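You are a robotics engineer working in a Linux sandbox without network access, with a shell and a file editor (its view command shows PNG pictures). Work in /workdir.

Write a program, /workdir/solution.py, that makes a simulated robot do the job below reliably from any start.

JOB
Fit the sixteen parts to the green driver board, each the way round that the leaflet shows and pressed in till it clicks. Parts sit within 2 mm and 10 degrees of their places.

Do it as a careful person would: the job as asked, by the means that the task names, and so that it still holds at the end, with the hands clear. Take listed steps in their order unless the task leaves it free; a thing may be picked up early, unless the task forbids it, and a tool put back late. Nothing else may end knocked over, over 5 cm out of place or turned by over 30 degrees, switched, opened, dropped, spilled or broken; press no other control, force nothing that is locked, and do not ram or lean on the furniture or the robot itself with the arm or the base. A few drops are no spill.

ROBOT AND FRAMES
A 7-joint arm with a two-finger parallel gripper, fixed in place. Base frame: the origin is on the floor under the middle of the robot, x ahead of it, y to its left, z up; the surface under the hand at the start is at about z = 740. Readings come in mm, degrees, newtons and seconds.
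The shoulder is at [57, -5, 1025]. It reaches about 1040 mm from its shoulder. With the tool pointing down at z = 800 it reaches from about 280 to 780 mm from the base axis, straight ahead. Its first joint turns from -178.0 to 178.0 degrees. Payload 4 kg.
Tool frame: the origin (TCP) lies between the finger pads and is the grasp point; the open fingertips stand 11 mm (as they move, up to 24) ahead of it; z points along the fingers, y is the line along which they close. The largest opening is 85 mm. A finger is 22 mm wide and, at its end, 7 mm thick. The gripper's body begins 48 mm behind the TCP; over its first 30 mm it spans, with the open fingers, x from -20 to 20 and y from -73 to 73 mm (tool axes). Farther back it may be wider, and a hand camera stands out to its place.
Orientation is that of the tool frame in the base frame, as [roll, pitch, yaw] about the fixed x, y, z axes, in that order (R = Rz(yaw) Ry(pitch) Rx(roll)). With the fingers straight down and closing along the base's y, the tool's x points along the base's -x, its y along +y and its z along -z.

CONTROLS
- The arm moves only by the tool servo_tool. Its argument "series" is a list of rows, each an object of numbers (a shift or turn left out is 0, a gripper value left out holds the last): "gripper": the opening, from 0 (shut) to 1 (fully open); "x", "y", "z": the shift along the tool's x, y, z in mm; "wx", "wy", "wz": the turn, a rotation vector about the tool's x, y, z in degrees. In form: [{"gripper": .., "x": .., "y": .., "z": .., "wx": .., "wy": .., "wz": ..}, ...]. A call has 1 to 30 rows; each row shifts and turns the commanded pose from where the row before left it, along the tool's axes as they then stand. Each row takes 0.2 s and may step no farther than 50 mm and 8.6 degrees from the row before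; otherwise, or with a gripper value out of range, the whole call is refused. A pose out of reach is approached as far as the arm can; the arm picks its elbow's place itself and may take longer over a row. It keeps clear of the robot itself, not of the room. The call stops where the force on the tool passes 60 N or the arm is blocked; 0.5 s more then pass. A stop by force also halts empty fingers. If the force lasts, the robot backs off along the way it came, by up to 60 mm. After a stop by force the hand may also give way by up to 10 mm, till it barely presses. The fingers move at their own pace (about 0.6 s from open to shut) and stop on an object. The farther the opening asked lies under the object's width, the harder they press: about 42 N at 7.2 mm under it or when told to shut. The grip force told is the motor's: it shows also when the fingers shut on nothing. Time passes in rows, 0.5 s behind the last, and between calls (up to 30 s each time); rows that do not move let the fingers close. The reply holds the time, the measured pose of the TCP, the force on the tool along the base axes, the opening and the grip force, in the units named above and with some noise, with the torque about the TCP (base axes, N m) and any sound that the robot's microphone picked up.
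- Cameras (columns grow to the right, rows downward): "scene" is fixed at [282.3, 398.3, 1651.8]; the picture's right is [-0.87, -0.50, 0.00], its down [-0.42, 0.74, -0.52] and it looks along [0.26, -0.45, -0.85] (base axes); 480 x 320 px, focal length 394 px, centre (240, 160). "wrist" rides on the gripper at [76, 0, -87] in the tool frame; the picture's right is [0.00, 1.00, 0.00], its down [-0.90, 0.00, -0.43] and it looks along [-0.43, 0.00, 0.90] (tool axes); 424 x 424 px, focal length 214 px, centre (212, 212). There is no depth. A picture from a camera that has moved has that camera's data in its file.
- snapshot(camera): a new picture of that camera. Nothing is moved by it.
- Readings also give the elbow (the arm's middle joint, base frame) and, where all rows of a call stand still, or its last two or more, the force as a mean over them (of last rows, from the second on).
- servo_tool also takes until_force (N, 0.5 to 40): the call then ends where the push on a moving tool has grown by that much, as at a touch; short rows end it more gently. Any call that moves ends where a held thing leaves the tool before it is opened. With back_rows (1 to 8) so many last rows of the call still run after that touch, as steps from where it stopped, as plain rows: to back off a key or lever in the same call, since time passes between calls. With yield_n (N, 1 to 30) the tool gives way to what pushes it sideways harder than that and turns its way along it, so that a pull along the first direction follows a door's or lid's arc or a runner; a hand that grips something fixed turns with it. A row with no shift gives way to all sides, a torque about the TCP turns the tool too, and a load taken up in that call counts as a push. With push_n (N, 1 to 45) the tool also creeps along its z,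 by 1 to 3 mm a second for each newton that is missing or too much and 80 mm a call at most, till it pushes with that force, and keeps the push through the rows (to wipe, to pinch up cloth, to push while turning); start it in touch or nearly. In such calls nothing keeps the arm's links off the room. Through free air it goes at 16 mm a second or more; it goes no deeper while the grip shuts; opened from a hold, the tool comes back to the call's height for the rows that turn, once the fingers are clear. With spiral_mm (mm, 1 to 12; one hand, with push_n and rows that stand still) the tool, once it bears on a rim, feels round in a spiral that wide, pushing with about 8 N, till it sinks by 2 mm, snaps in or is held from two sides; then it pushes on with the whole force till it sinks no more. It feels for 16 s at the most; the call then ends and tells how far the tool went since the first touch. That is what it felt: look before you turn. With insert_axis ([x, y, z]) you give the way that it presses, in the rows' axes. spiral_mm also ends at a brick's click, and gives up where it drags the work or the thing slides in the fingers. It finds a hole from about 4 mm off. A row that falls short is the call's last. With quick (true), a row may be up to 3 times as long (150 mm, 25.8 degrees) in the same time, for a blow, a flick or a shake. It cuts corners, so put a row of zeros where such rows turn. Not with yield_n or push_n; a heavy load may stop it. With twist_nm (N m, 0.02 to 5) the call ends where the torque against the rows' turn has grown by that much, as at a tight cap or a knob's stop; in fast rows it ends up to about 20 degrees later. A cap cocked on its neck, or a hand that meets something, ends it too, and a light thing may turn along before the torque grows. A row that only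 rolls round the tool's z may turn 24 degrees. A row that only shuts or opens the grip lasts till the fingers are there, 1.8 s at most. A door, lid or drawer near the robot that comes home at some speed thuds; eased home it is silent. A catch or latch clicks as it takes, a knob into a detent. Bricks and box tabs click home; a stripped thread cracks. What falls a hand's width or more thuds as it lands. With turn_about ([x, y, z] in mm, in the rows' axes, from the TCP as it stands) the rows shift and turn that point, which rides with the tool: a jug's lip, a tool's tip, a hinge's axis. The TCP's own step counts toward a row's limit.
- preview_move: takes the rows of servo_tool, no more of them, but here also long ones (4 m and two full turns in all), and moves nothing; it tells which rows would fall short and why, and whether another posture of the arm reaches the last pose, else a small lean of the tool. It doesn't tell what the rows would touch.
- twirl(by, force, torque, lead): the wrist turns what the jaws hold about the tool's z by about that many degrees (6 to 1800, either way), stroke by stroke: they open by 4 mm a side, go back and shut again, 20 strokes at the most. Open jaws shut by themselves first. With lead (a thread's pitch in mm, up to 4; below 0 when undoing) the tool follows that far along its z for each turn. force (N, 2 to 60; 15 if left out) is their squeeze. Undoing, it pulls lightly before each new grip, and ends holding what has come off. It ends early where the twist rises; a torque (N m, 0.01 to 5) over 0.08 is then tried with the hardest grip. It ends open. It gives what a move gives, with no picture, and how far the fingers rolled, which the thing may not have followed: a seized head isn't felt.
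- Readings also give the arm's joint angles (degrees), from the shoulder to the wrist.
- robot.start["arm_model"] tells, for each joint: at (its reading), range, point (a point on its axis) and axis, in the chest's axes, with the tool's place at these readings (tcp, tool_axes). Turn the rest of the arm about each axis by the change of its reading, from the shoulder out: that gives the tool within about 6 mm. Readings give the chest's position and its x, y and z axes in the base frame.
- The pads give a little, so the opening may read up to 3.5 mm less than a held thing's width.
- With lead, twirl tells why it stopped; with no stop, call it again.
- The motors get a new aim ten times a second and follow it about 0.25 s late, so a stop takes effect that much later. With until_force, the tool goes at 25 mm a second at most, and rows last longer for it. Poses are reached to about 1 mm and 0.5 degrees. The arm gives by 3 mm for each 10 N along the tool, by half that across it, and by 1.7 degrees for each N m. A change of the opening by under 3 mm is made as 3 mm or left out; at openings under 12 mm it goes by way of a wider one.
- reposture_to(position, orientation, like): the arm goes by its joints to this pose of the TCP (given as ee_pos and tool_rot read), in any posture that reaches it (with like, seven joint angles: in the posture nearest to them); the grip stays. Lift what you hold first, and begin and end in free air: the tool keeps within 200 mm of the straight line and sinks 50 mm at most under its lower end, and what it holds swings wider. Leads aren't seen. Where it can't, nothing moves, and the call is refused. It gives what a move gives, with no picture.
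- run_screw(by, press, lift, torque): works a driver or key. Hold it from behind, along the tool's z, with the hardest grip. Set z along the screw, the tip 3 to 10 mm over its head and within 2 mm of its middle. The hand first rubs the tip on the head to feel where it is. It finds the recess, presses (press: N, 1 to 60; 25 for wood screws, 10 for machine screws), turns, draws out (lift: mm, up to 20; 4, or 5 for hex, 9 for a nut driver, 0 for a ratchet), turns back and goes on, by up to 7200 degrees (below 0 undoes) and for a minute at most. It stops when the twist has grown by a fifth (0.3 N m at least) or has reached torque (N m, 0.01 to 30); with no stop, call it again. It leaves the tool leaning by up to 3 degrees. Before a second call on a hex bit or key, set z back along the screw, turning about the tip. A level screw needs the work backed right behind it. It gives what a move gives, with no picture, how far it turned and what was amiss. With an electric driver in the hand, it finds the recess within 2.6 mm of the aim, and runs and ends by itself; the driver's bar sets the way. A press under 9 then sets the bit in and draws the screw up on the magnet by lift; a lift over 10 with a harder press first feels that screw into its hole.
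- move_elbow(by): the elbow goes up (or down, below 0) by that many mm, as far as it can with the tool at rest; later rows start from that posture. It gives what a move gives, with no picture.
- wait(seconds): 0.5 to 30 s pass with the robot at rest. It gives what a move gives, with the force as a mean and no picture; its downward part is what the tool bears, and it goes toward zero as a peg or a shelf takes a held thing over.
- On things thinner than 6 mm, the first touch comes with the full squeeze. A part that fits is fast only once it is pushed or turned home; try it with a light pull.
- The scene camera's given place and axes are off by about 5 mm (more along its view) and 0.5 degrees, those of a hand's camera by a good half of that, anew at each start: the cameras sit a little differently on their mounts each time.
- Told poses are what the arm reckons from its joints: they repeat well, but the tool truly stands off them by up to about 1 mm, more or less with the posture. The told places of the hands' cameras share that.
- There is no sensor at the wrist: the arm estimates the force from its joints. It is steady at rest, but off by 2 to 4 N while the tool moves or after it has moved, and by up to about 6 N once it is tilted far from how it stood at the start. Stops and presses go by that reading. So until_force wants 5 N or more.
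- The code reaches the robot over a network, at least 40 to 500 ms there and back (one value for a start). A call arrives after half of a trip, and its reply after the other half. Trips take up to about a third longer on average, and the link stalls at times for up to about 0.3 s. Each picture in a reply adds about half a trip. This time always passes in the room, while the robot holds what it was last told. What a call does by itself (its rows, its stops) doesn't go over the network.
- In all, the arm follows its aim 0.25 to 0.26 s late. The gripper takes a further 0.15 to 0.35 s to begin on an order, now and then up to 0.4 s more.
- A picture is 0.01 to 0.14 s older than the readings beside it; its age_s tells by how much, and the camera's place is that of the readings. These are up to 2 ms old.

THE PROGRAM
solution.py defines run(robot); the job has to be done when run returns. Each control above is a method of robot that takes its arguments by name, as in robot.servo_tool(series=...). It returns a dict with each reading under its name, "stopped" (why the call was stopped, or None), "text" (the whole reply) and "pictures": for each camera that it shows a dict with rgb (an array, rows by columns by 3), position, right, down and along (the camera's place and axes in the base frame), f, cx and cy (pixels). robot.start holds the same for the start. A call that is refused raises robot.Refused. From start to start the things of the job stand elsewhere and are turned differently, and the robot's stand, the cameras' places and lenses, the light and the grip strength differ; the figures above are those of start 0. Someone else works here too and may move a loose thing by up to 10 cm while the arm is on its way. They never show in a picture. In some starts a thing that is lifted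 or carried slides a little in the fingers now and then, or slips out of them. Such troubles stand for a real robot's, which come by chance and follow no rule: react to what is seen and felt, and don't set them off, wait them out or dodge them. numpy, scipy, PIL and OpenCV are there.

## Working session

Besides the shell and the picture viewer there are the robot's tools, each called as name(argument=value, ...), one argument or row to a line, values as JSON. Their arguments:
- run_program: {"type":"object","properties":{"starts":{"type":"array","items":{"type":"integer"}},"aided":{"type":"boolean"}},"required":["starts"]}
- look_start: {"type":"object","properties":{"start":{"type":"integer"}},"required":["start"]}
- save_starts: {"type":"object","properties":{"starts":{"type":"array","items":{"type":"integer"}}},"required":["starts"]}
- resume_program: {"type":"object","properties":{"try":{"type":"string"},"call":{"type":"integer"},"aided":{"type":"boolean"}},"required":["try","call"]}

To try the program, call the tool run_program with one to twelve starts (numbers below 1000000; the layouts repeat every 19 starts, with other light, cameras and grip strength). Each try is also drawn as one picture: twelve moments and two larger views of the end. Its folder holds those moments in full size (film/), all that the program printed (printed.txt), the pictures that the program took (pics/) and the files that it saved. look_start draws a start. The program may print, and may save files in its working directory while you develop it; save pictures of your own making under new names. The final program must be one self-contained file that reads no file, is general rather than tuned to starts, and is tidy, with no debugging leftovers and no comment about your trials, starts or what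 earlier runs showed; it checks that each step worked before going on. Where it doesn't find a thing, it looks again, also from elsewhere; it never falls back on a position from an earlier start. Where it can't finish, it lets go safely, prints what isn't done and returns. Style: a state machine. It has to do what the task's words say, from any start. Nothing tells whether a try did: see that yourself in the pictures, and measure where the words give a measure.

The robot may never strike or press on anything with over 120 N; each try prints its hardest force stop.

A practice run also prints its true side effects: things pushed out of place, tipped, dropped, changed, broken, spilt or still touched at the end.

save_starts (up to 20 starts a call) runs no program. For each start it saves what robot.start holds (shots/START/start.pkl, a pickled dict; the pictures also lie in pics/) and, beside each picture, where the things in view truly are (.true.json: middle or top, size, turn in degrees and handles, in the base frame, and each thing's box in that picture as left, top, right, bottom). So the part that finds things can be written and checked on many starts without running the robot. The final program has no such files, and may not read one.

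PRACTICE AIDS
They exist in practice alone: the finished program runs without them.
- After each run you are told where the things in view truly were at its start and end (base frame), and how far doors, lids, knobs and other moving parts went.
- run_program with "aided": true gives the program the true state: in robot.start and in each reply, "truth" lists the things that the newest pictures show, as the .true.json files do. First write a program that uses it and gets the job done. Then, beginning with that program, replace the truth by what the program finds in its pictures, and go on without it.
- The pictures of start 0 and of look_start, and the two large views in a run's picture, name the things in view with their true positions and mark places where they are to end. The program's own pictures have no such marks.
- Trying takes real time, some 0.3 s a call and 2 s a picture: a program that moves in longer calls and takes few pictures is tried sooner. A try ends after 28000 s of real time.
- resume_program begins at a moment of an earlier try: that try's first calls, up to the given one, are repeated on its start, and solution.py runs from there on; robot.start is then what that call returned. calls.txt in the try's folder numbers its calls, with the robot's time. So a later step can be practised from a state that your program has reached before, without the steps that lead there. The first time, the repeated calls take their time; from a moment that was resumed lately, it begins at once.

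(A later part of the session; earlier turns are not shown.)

run_program(
  starts=[18,38,39,40,41,43,50,52],
  aided=true,
)

```text
start 18: the program ran to its end; ended at 1830 s after 1153 calls; force stops 0; side effects: none; picture: runs/032_start18/film.png
truly, at the start (base frame, mm): driver board middle [505.0, 141.0, 759.0], turned -176.0 degrees; controller module middle [753.0, 216.0, 756.0], turned 164.0 degrees; pulse timer chip middle [521.0, 321.0, 754.0], turned 10.0 degrees; power module middle [782.0, -12.0, 762.0], turned -47.0 degrees; capacitor middle [789.0, -117.0, 757.0], turned -144.0 degrees; motor driver middle [697.0, 101.0, 759.0], turned -49.0 degrees; terminal plug middle [577.0, 259.0, 759.0], turned -17.0 degrees; motor driver middle [786.0, 499.0, 759.0], turned -22.0 degrees; terminal plug middle [581.0, 474.0, 765.0], turned -111.0 degrees; motor driver middle [609.0, 419.0, 765.0], turned 47.0 degrees; terminal plug middle [609.0, 533.0, 750.0], turned -46.0 degrees; motor driver middle [515.0, 367.0, 759.0], turned 40.0 degrees; terminal plug middle [507.0, 435.0, 759.0], turned -140.0 degrees; relay middle [713.0, 279.0, 765.0], turned -60.0 degrees; red fuse middle [644.0, -41.0, 757.0], turned 99.0 degrees; relay middle [726.0, -67.0, 771.0], turned 72.0 degrees
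truly, at the end (base frame, mm): driver board middle [508.0, 144.0, 759.0], turned -176.0 degrees; controller module middle [593.0, 105.0, 774.0], turned -176.0 degrees; pulse timer chip middle [537.0, 102.0, 770.0], turned -176.0 degrees; power module middle [479.0, 97.0, 775.0], turned -176.0 degrees; capacitor middle [427.0, 92.0, 778.0], turned -175.0 degrees; motor driver middle [596.0, 160.0, 777.0], turned -176.0 degrees; terminal plug middle [593.0, 205.0, 776.0], turned -176.0 degrees; motor driver middle [477.0, 151.0, 775.0], turned -175.0 degrees; terminal plug middle [514.0, 199.0, 775.0], turned -176.0 degrees; motor driver middle [516.0, 154.0, 775.0], turned -175.0 degrees; terminal plug middle [474.0, 196.0, 774.0], turned -176.0 degrees; motor driver middle [556.0, 157.0, 776.0], turned -175.0 degrees; terminal plug middle [553.0, 202.0, 775.0], turned -176.0 degrees; relay middle [426.0, 156.0, 779.0], turned 4.0 degrees; red fuse middle [443.0, 125.0, 772.0], turned 4.0 degrees; relay middle [424.0, 192.0, 779.0], turned 4.0 degrees
All sixteen parts are fitted.
MB 379 fitted 16 calls 1153 pics 324 real 2609 cpu 119 sim 1829 fails {3: 2, 12: 1, 13: 1}

start 38: the program ran to its end; ended at 1663 s after 984 calls; force stops 0; side effects: none; picture: runs/032_start38/film.png
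truly, at the start (base frame, mm): driver board middle [514.0, -128.0, 761.0], turned 59.0 degrees; controller module middle [762.0, -160.0, 756.0], turned -137.0 degrees; pulse timer chip middle [693.0, 250.0, 760.0], turned -136.0 degrees; power module middle [694.0, -102.0, 759.0], turned -63.0 degrees; capacitor middle [550.0, -338.0, 757.0], turned 56.0 degrees; motor driver middle [742.0, 79.0, 759.0], turned 28.0 degrees; terminal plug middle [532.0, 130.0, 757.0], turned 172.0 degrees; motor driver middle [623.0, 54.0, 759.0], turned 152.0 degrees; terminal plug middle [610.0, 298.0, 759.0], turned 2.0 degrees; motor driver middle [590.0, 224.0, 765.0], turned -25.0 degrees; terminal plug middle [610.0, 331.0, 750.0], turned -118.0 degrees; motor driver middle [474.0, 161.0, 750.0], turned 163.0 degrees; terminal plug middle [534.0, 215.0, 759.0], turned 146.0 degrees; relay middle [798.0, -55.0, 765.0], turned -114.0 degrees; red fuse middle [672.0, -397.0, 747.0], turned 96.0 degrees; relay middle [794.0, -369.0, 765.0], turned 150.0 degrees
truly, at the end (base frame, mm): driver board middle [515.0, -127.0, 761.0], turned 59.0 degrees; controller module middle [435.0, -176.0, 774.0], turned 59.0 degrees; pulse timer chip middle [464.0, -127.0, 772.0], turned 59.0 degrees; power module middle [494.0, -77.0, 777.0], turned 59.0 degrees; capacitor middle [519.0, -32.0, 782.0], turned 58.0 degrees; motor driver middle [518.0, -141.0, 777.0], turned 60.0 degrees; terminal plug middle [516.0, -233.0, 777.0], turned 59.0 degrees; motor driver middle [477.0, -210.0, 777.0], turned 59.0 degrees; terminal plug middle [557.0, -164.0, 776.0], turned 60.0 degrees; motor driver middle [539.0, -107.0, 777.0], turned 59.0 degrees; terminal plug middle [578.0, -130.0, 776.0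], turned 59.0 degrees; motor driver middle [498.0, -175.0, 777.0], turned 59.0 degrees; terminal plug middle [537.0, -198.0, 776.0], turned 59.0 degrees; relay middle [572.0, -68.0, 783.0], turned -121.0 degrees; red fuse middle [537.0, -64.0, 776.0], turned -121.0 degrees; relay middle [602.0, -87.0, 783.0], turned 59.0 degrees
All sixteen parts are fitted.
MB 379 fitted 16 calls 984 pics 251 real 2271 cpu 123 sim 1663 fails {13: 1}

start 39: the program ran to its end; ended at 1741 s after 985 calls; force stops 0; side effects: none; picture: runs/032_start39/film.png
truly, at the start (base frame, mm): driver board middle [586.0, 146.0, 761.0], turned 100.0 degrees; controller module middle [756.0, 77.0, 756.0], turned 86.0 degrees; pulse timer chip middle [798.0, 392.0, 754.0], turned 56.0 degrees; power module middle [714.0, -23.0, 765.0], turned 88.0 degrees; capacitor middle [683.0, -79.0, 763.0], turned 26.0 degrees; motor driver middle [802.0, 225.0, 759.0], turned -34.0 degrees; terminal plug middle [572.0, 328.0, 765.0], turned 38.0 degrees; motor driver middle [686.0, 510.0, 759.0], turned -18.0 degrees; terminal plug middle [627.0, 363.0, 765.0], turned -122.0 degrees; motor driver middle [553.0, 460.0, 765.0], turned -90.0 degrees; terminal plug middle [520.0, 489.0, 759.0], turned -103.0 degrees; motor driver middle [626.0, 526.0, 750.0], turned -106.0 degrees; terminal plug middle [514.0, 419.0, 759.0], turned 117.0 degrees; relay middle [748.0, 149.0, 765.0], turned 105.0 degrees; red fuse middle [565.0, -172.0, 751.0], turned 139.0 degrees; relay middle [530.0, -143.0, 765.0], turned 129.0 degrees
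truly, at the end (base frame, mm): driver board middle [587.0, 146.0, 761.0], turned 100.0 degrees; controller module middle [559.0, 56.0, 775.0], turned 101.0 degrees; pulse timer chip middle [548.0, 112.0, 772.0], turned 100.0 degrees; power module middle [538.0, 169.0, 777.0], turned 100.0 degrees; capacitor middle [526.0, 220.0, 782.0], turned 102.0 degrees; motor driver middle [613.0, 59.0, 777.0], turned 100.0 degrees; terminal plug middle [657.0, 67.0, 776.0], turned 100.0 degrees; motor driver middle [591.0, 177.0, 777.0], turned 100.0 degrees; terminal plug middle [650.0, 107.0, 776.0], turned 100.0 degrees; motor driver middle [606.0, 98.0, 777.0], turned 101.0 degrees; terminal plug middle [635.0, 185.0, 776.0], turned 100.0 degrees; motor driver middle [598.0, 138.0, 777.0], turned 100.0 degrees; terminal plug middle [643.0, 146.0, 776.0], turned 100.0 degrees; relay middle [590.0, 228.0, 783.0], turned -79.0 degrees; relay middle [625.0, 234.0, 783.0], turned -80.0 degrees; driver project board middle [656.0, 165.0, 751.0], turned -90.0 degrees
All sixteen parts are fitted.
MB 378 fitted 16 calls 985 pics 229 real 2434 cpu 121 sim 1740 fails {}

start 40: the program ran to its end; ended at 2739 s after 1490 calls; force stops 0; side effects: none; picture: runs/032_start40/film.png
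truly, at the start (base frame, mm): driver board middle [504.0, -23.0, 760.0], turned 117.0 degrees; controller module middle [717.0, 103.0, 756.0], turned -38.0 degrees; pulse timer chip middle [676.0, 277.0, 760.0], turned 147.0 degrees; power module middle [679.0, -36.0, 759.0], turned 145.0 degrees; capacitor middle [494.0, -315.0, 749.0], turned -105.0 degrees; motor driver middle [785.0, 104.0, 759.0], turned -51.0 degrees; terminal plug middle [799.0, 209.0, 759.0], turned 130.0 degrees; motor driver middle [782.0, 250.0, 759.0], turned -174.0 degrees; terminal plug middle [582.0, 273.0, 765.0], turned 33.0 degrees; motor driver middle [621.0, 265.0, 765.0], turned -74.0 degrees; terminal plug middle [604.0, 345.0, 746.0], turned 7.0 degrees; motor driver middle [517.0, 206.0, 759.0], turned -123.0 degrees; terminal plug middle [518.0, 248.0, 757.0], turned 28.0 degrees; relay middle [715.0, 50.0, 765.0], turned -103.0 degrees; red fuse middle [568.0, -331.0, 754.0], turned 50.0 degrees; relay middle [730.0, -256.0, 771.0], turned -76.0 degrees
truly, at the end (base frame, mm): driver board middle [503.0, -25.0, 760.0], turned 117.0 degrees; controller module middle [501.0, -120.0, 772.0], turned 117.0 degrees; pulse timer chip middle [475.0, -69.0, 769.0], turned 117.0 degrees; power module middle [449.0, -17.0, 772.0], turned 117.0 degrees; capacitor middle [423.0, 29.0, 775.0], turned 116.0 degrees; motor driver middle [534.0, -65.0, 778.0], turned 117.0 degrees; terminal plug middle [556.0, -10.0, 781.0], turned 117.0 degrees; motor driver middle [498.0, 6.0, 776.0], turned 116.0 degrees; terminal plug middle [574.0, -45.0, 781.0], turned 117.0 degrees; motor driver middle [516.0, -30.0, 777.0], turned 117.0 degrees; terminal plug middle [538.0, 26.0, 778.0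], turned 117.0 degrees; motor driver middle [552.0, -101.0, 779.0], turned 116.0 degrees; terminal plug middle [592.0, -81.0, 782.0], turned 117.0 degrees; relay middle [482.0, 54.0, 781.0], turned -62.0 degrees; red fuse middle [460.0, 28.0, 772.0], turned -63.0 degrees; relay middle [515.0, 70.0, 784.0], turned 117.0 degrees
All sixteen parts are fitted.
MB 415 fitted 16 calls 1490 pics 421 real 3509 cpu 208 sim 2738 fails {0: 1, 2: 2, 8: 1, 12: 1, 13: 1}

start 41: the program ran to its end; ended at 1908 s after 1223 calls; force stops 0; side effects: none; picture: runs/032_start41/film.png
truly, at the start (base frame, mm): driver board middle [642.0, 37.0, 761.0], turned 178.0 degrees; controller module middle [767.0, 169.0, 756.0], turned -102.0 degrees; pulse timer chip middle [851.0, 311.0, 745.0], turned 81.0 degrees; power module middle [769.0, -152.0, 764.0], turned -71.0 degrees; capacitor middle [623.0, -94.0, 763.0], turned -178.0 degrees; motor driver middle [693.0, 166.0, 759.0], turned 30.0 degrees; terminal plug middle [531.0, 159.0, 759.0], turned 72.0 degrees; motor driver middle [634.0, 413.0, 759.0], turned 157.0 degrees; terminal plug middle [516.0, 283.0, 759.0], turned 43.0 degrees; motor driver middle [494.0, 325.0, 750.0], turned -169.0 degrees; terminal plug middle [611.0, 355.0, 765.0], turned -173.0 degrees; motor driver middle [572.0, 332.0, 765.0], turned -165.0 degrees; terminal plug middle [574.0, 408.0, 757.0], turned 68.0 degrees; relay middle [721.0, -102.0, 771.0], turned 49.0 degrees; red fuse middle [685.0, -277.0, 751.0], turned -172.0 degrees; relay middle [751.0, -328.0, 746.0], turned -87.0 degrees
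truly, at the end (base frame, mm): driver board middle [642.0, 37.0, 761.0], turned 178.0 degrees; controller module middle [724.0, -10.0, 774.0], turned 178.0 degrees; pulse timer chip middle [667.0, -8.0, 772.0], turned 178.0 degrees; power module middle [609.0, -6.0, 777.0], turned 178.0 degrees; capacitor middle [557.0, -6.0, 782.0], turned -179.0 degrees; motor driver middle [733.0, 44.0, 777.0], turned 178.0 degrees; terminal plug middle [735.0, 89.0, 777.0], turned 178.0 degrees; motor driver middle [613.0, 48.0, 777.0], turned 179.0 degrees; terminal plug middle [655.0, 92.0, 777.0], turned 179.0 degrees; motor driver middle [653.0, 47.0, 777.0], turned 178.0 degrees; terminal plug middle [694.0, 90.0, 776.0], turned 178.0 degrees; motor driver middle [693.0, 45.0, 777.0], turned 177.0 degrees; terminal plug middle [615.0, 93.0, 776.0], turned 178.0 degrees; relay middle [563.0, 58.0, 783.0], turned -2.0 degrees; red fuse middle [576.0, 25.0, 776.0], turned -2.0 degrees; relay middle [564.0, 94.0, 783.0], turned -1.0 degrees
All sixteen parts are fitted.
MB 377 fitted 16 calls 1223 pics 314 real 2690 cpu 140 sim 1908 fails {13: 1}

start 43: the program ran to its end; ended at 1915 s after 1146 calls; force stops 0; side effects: none; picture: runs/032_start43/film.png
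truly, at the start (base frame, mm): driver board middle [494.0, -11.0, 758.0], turned -159.0 degrees; controller module middle [666.0, 207.0, 762.0], turned 2.0 degrees; pulse timer chip middle [762.0, 300.0, 760.0], turned -41.0 degrees; power module middle [764.0, -93.0, 759.0], turned 44.0 degrees; capacitor middle [773.0, -214.0, 760.0], turned 81.0 degrees; motor driver middle [650.0, 165.0, 759.0], turned 76.0 degrees; terminal plug middle [589.0, 180.0, 765.0], turned 51.0 degrees; motor driver middle [639.0, 399.0, 747.0], turned -34.0 degrees; terminal plug middle [589.0, 211.0, 765.0], turned 92.0 degrees; motor driver middle [524.0, 197.0, 759.0], turned 143.0 degrees; terminal plug middle [474.0, 190.0, 750.0], turned -67.0 degrees; motor driver middle [566.0, 332.0, 765.0], turned -140.0 degrees; terminal plug middle [530.0, 295.0, 759.0], turned 89.0 degrees; relay middle [694.0, -85.0, 765.0], turned 147.0 degrees; red fuse middle [617.0, -230.0, 757.0], turned -157.0 degrees; relay middle [651.0, -303.0, 771.0], turned -80.0 degrees
truly, at the end (base frame, mm): driver board middle [492.0, -11.0, 758.0], turned -159.0 degrees; controller module middle [585.0, -22.0, 776.0], turned -158.0 degrees; pulse timer chip middle [531.0, -43.0, 772.0], turned -158.0 degrees; power module middle [477.0, -63.0, 774.0], turned -159.0 degrees; capacitor middle [429.0, -84.0, 776.0], turned -161.0 degrees; motor driver middle [534.0, 16.0, 777.0], turned -158.0 degrees; terminal plug middle [518.0, 58.0, 775.0], turned -159.0 degrees; motor driver middle [459.0, -13.0, 773.0], turned -159.0 degrees; terminal plug middle [481.0, 44.0, 773.0], turned -159.0 degrees; motor driver middle [571.0, 31.0, 778.0], turned -159.0 degrees; terminal plug middle [555.0, 73.0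, 777.0], turned -159.0 degrees; motor driver middle [497.0, 2.0, 775.0], turned -159.0 degrees; terminal plug middle [443.0, 29.0, 771.0], turned -159.0 degrees; relay middle [410.0, -23.0, 776.0], turned -159.0 degrees; red fuse middle [434.0, -48.0, 770.0], turned 21.0 degrees; relay middle [397.0, 11.0, 776.0], turned -159.0 degrees
All sixteen parts are fitted.
MB 373 fitted 16 calls 1146 pics 265 real 2564 cpu 142 sim 1914 fails {0: 1, 12: 1}

start 50: the program ran to its end; ended at 2363 s after 1261 calls; force stops 0; side effects: none; picture: runs/032_start50/film.png
truly, at the start (base frame, mm): driver board middle [523.0, -54.0, 761.0], turned 68.0 degrees; controller module middle [779.0, 160.0, 759.0], turned 47.0 degrees; pulse timer chip middle [813.0, 307.0, 751.0], turned -170.0 degrees; power module middle [766.0, -127.0, 759.0], turned -150.0 degrees; capacitor middle [541.0, -332.0, 757.0], turned -113.0 degrees; motor driver middle [747.0, 3.0, 759.0], turned -174.0 degrees; terminal plug middle [798.0, 258.0, 759.0], turned 101.0 degrees; motor driver middle [719.0, 208.0, 765.0], turned 108.0 degrees; terminal plug middle [619.0, 222.0, 765.0], turned -28.0 degrees; motor driver middle [584.0, 264.0, 765.0], turned 43.0 degrees; terminal plug middle [480.0, 166.0, 750.0], turned 9.0 degrees; motor driver middle [512.0, 276.0, 759.0], turned -49.0 degrees; terminal plug middle [587.0, 155.0, 765.0], turned 18.0 degrees; relay middle [710.0, -169.0, 765.0], turned 61.0 degrees; red fuse middle [538.0, -263.0, 751.0], turned -11.0 degrees; relay middle [603.0, -244.0, 771.0], turned 65.0 degrees
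truly, at the end (base frame, mm): driver board middle [525.0, -54.0, 761.0], turned 69.0 degrees; controller module middle [454.0, -115.0, 774.0], turned 69.0 degrees; pulse timer chip middle [474.0, -62.0, 772.0], turned 69.0 degrees; power module middle [495.0, -8.0, 777.0], turned 69.0 degrees; capacitor middle [512.0, 41.0, 782.0], turned 73.0 degrees; motor driver middle [501.0, -141.0, 777.0], turned 69.0 degrees; terminal plug middle [587.0, -46.0, 777.0], turned 69.0 degrees; motor driver middle [516.0, -104.0, 777.0], turned 68.0 degrees; terminal plug middle [572.0, -83.0, 776.0], turned 69.0 degrees; motor driver middle [530.0, -67.0, 777.0], turned 68.0 degrees; terminal plug middle [558.0, -120.0, 776.0], turned 68.0 degrees; motor driver middle [545.0, -30.0, 777.0], turned 68.0 degrees; terminal plug middle [543.0, -158.0, 776.0], turned 69.0 degrees; relay middle [571.0, 14.0, 783.0], turned 69.0 degrees; red fuse middle [535.0, 12.0, 776.0], turned -111.0 degrees; relay middle [604.0, 0.0, 783.0], turned 69.0 degrees
All sixteen parts are fitted.
MB 392 fitted 16 calls 1258 pics 304 real 3074 cpu 153 sim 2363 fails {2: 2, 11: 1, 12: 1, 13: 1}

start 52: the program ran to its end; ended at 2142 s after 1386 calls; force stops 0; side effects: none; picture: runs/032_start52/film.png
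truly, at the start (base frame, mm): driver board middle [579.0, 99.0, 759.0], turned -169.0 degrees; controller module middle [781.0, 151.0, 756.0], turned -169.0 degrees; pulse timer chip middle [814.0, 430.0, 760.0], turned -47.0 degrees; power module middle [770.0, 29.0, 759.0], turned 4.0 degrees; capacitor middle [787.0, -199.0, 763.0], turned 75.0 degrees; motor driver middle [690.0, 258.0, 756.0], turned -116.0 degrees; terminal plug middle [660.0, 283.0, 765.0], turned -167.0 degrees; motor driver middle [728.0, 494.0, 747.0], turned -109.0 degrees; terminal plug middle [573.0, 420.0, 759.0], turned -128.0 degrees; motor driver middle [540.0, 301.0, 750.0], turned 171.0 degrees; terminal plug middle [657.0, 316.0, 765.0], turned 97.0 degrees; motor driver middle [594.0, 292.0, 765.0], turned -122.0 degrees; terminal plug middle [612.0, 338.0, 765.0], turned -15.0 degrees; relay middle [824.0, 102.0, 765.0], turned 84.0 degrees; red fuse middle [707.0, -166.0, 757.0], turned -89.0 degrees; relay middle [666.0, -52.0, 771.0], turned 105.0 degrees
truly, at the end (base frame, mm): driver board middle [580.0, 100.0, 759.0], turned -169.0 degrees; controller module middle [670.0, 73.0, 774.0], turned -169.0 degrees; pulse timer chip middle [614.0, 62.0, 771.0], turned -169.0 degrees; power module middle [557.0, 50.0, 775.0], turned -169.0 degrees; capacitor middle [506.0, 38.0, 779.0], turned -164.0 degrees; motor driver middle [587.0, 112.0, 776.0], turned -169.0 degrees; terminal plug middle [657.0, 171.0, 776.0], turned -168.0 degrees; motor driver middle [548.0, 104.0, 775.0], turned -169.0 degrees; terminal plug middle [540.0, 148.0, 774.0], turned -169.0 degrees; motor driver middle [627.0, 119.0, 776.0], turned -169.0 degrees; terminal plug middle [618.0, 163.0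, 776.0], turned -168.0 degrees; motor driver middle [666.0, 127.0, 777.0], turned -170.0 degrees; terminal plug middle [579.0, 156.0, 775.0], turned -168.0 degrees; relay middle [490.0, 137.0, 780.0], turned 12.0 degrees; red fuse middle [517.0, 73.0, 773.0], turned 11.0 degrees; relay middle [498.0, 102.0, 780.0], turned 11.0 degrees
All sixteen parts are fitted.
MB 381 fitted 16 calls 1381 pics 346 real 2871 cpu 157 sim 2141 fails {5: 4, 13: 1}
```

```bash
cd /workdir && ls && cat dev/build.sh && cat dev/brief.sh && wc -l src/*.py
```

```text
bak
dev
dump.py
pics
runs
shots
solution.py
src
start0
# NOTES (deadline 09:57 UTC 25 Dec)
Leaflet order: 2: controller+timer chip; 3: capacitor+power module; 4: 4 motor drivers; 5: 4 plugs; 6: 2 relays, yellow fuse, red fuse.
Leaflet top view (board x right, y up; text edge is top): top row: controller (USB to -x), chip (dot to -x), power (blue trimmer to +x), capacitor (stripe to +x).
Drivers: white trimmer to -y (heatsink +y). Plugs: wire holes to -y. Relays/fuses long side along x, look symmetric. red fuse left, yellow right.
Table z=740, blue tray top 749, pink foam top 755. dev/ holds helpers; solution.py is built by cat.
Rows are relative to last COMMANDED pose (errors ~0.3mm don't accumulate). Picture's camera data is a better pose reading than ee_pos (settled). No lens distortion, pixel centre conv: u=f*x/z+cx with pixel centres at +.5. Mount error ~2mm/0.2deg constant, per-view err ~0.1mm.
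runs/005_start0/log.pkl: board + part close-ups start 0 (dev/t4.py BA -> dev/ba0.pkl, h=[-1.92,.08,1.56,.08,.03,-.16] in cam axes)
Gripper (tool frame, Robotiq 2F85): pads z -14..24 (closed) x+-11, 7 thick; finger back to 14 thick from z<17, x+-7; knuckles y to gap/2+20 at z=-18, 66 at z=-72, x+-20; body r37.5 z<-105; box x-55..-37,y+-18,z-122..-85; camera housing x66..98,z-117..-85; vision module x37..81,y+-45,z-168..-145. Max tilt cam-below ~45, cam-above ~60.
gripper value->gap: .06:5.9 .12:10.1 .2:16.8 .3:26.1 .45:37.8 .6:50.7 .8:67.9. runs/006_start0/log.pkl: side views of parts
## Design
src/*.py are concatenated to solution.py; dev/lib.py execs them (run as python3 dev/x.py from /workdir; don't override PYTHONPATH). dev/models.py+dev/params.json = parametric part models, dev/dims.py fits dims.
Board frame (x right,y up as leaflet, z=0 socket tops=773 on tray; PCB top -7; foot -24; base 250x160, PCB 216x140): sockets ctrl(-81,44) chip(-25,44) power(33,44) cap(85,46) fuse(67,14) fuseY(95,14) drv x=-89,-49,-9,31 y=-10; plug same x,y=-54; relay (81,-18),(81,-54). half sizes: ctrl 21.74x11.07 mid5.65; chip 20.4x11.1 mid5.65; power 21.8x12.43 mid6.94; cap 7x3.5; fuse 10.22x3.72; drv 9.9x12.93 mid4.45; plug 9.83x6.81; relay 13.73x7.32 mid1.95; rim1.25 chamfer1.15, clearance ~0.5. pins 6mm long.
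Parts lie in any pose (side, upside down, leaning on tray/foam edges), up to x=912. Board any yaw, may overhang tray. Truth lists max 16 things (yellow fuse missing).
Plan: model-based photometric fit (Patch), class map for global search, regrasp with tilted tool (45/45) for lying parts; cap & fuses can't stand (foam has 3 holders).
IK posture() in src/g_arm.py matches robot to 2deg; reposture_to(like=) works (20deg/s, settles). Servo line lags ~2-3mm at reply when arm is stretched. Keep prints SHORT in runs (tool output echoes them); write logs to files. ~3 min real per 75 pictures.
Tray 700x300 with 2 pink pads fixed; glare can whiten parts. Dataset runs (dev/e5.py, load(dir) in dev/lib.py): runs/007_*, 008_*, 009_*.
027 ran WITHOUT trace (pure src). A full run takes ~75 min real (4 parallel), ~2300 s sim. Relay/fuse print is on both sides (symmetric, verified).
028: 6 parallel = 47 min (simulator-limited, cpu ~100s each). 4/6; fails: start 3 plug false-fitted 4mm high, start 12 chip + red fuse
029: sound 'pop' = a clicked part came out again (seen on bear(3) with tipping board). Friction drag works for plug on table, NOT on tray/foam. Lying fuse squirts out if pad overlap is shallow -> feel for the ground.
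030 (injected drops, dev/h_drop.py): friction drag works on the PCB. Weak: spotting drivers/plugs lying on the PCB. dev/brief.sh RUN = compact log.
031: on-board evidence (PCB clusters) + seek retry; aided full batch
031: 8/8 (start 4 looped in staging -> thorough regrip check + guard). Board weighs ~12.5 N. Capacitor needs roll within 7 deg -> roll probes.
#!/bin/bash
# usage: build.sh [final | extra python lines]
cd /workdir
if [ "$1" = final ]; then cat src/*.py > solution.py; else cat src/*.py dev/trace.py > solution.py; printf '%s\n' "$@" >> solution.py; fi
python3 -c "import ast;ast.parse(open('solution.py').read())" && wc -l solution.py
#!/bin/bash
# brief.sh run_start [from to]: one line per state
awk -v a=${2:-0} -v b=${3:-99999} '/^#/{n=substr($1,2)+0} n>=a&&n<=b' /workdir/runs/$1/x.txt | sed 's/  */ /g; s/\[ /[/g; s/ \]/]/g' | python3 -c "
import sys,re
out='';last=None
for l in sys.stdin:
    l=l.strip()
    m=re.match(r'#(\d+) t\d+ (\w+) ?(.*)',l)
    if m:
        if last: out+=' '+last;last=None
        if m[2] in('INSPECT','SEEK'): out+='\n#%s %s %s'%(m[1],m[2][:4],re.sub(r'[(\',)]','',m[3]))
        elif m[2] not in('CHOOSE','WEIGH','RELEASE','ALIGN','CARRY'): out+=' '+m[2][:5]
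    elif l.startswith('study'): last=re.sub(r' sup\d+| so.*|study [a-z ]+','',l)
    elif re.match('grasp|rough|dragging|spotted|INJ',l): out+=' <'+re.sub(r' s[25]\.\d|array|grasp ','',l)[:70]+'>'
    elif 'left the tool' in l: out+=' DROP'
    elif 'bear' in l:
        m=re.search(r'bear (\d+).*(depth \S+/|height )(\S+)',l)
        if m[1] not in('3','7') or 'pop' in l or 'snap' in l: out+=' '+m[3]+('*' if 'snap' in l else '')+('POP' if 'pop' in l else '')
    elif re.search('snap|pop|thud|crack|REFUSED|Trace|OUT OF',l): out+=' !'+l[-25:]
print(out)"
    83 src/a_head.py
   129 src/b_shape.py
    95 src/c_things.py
   201 src/d_fit.py
   188 src/e_board.py
   120 src/f_ground.py
   386 src/g_parts.py
   306 src/h_arm.py
   267 src/i_grasp.py
   590 src/j_job.py
  2365 total
```

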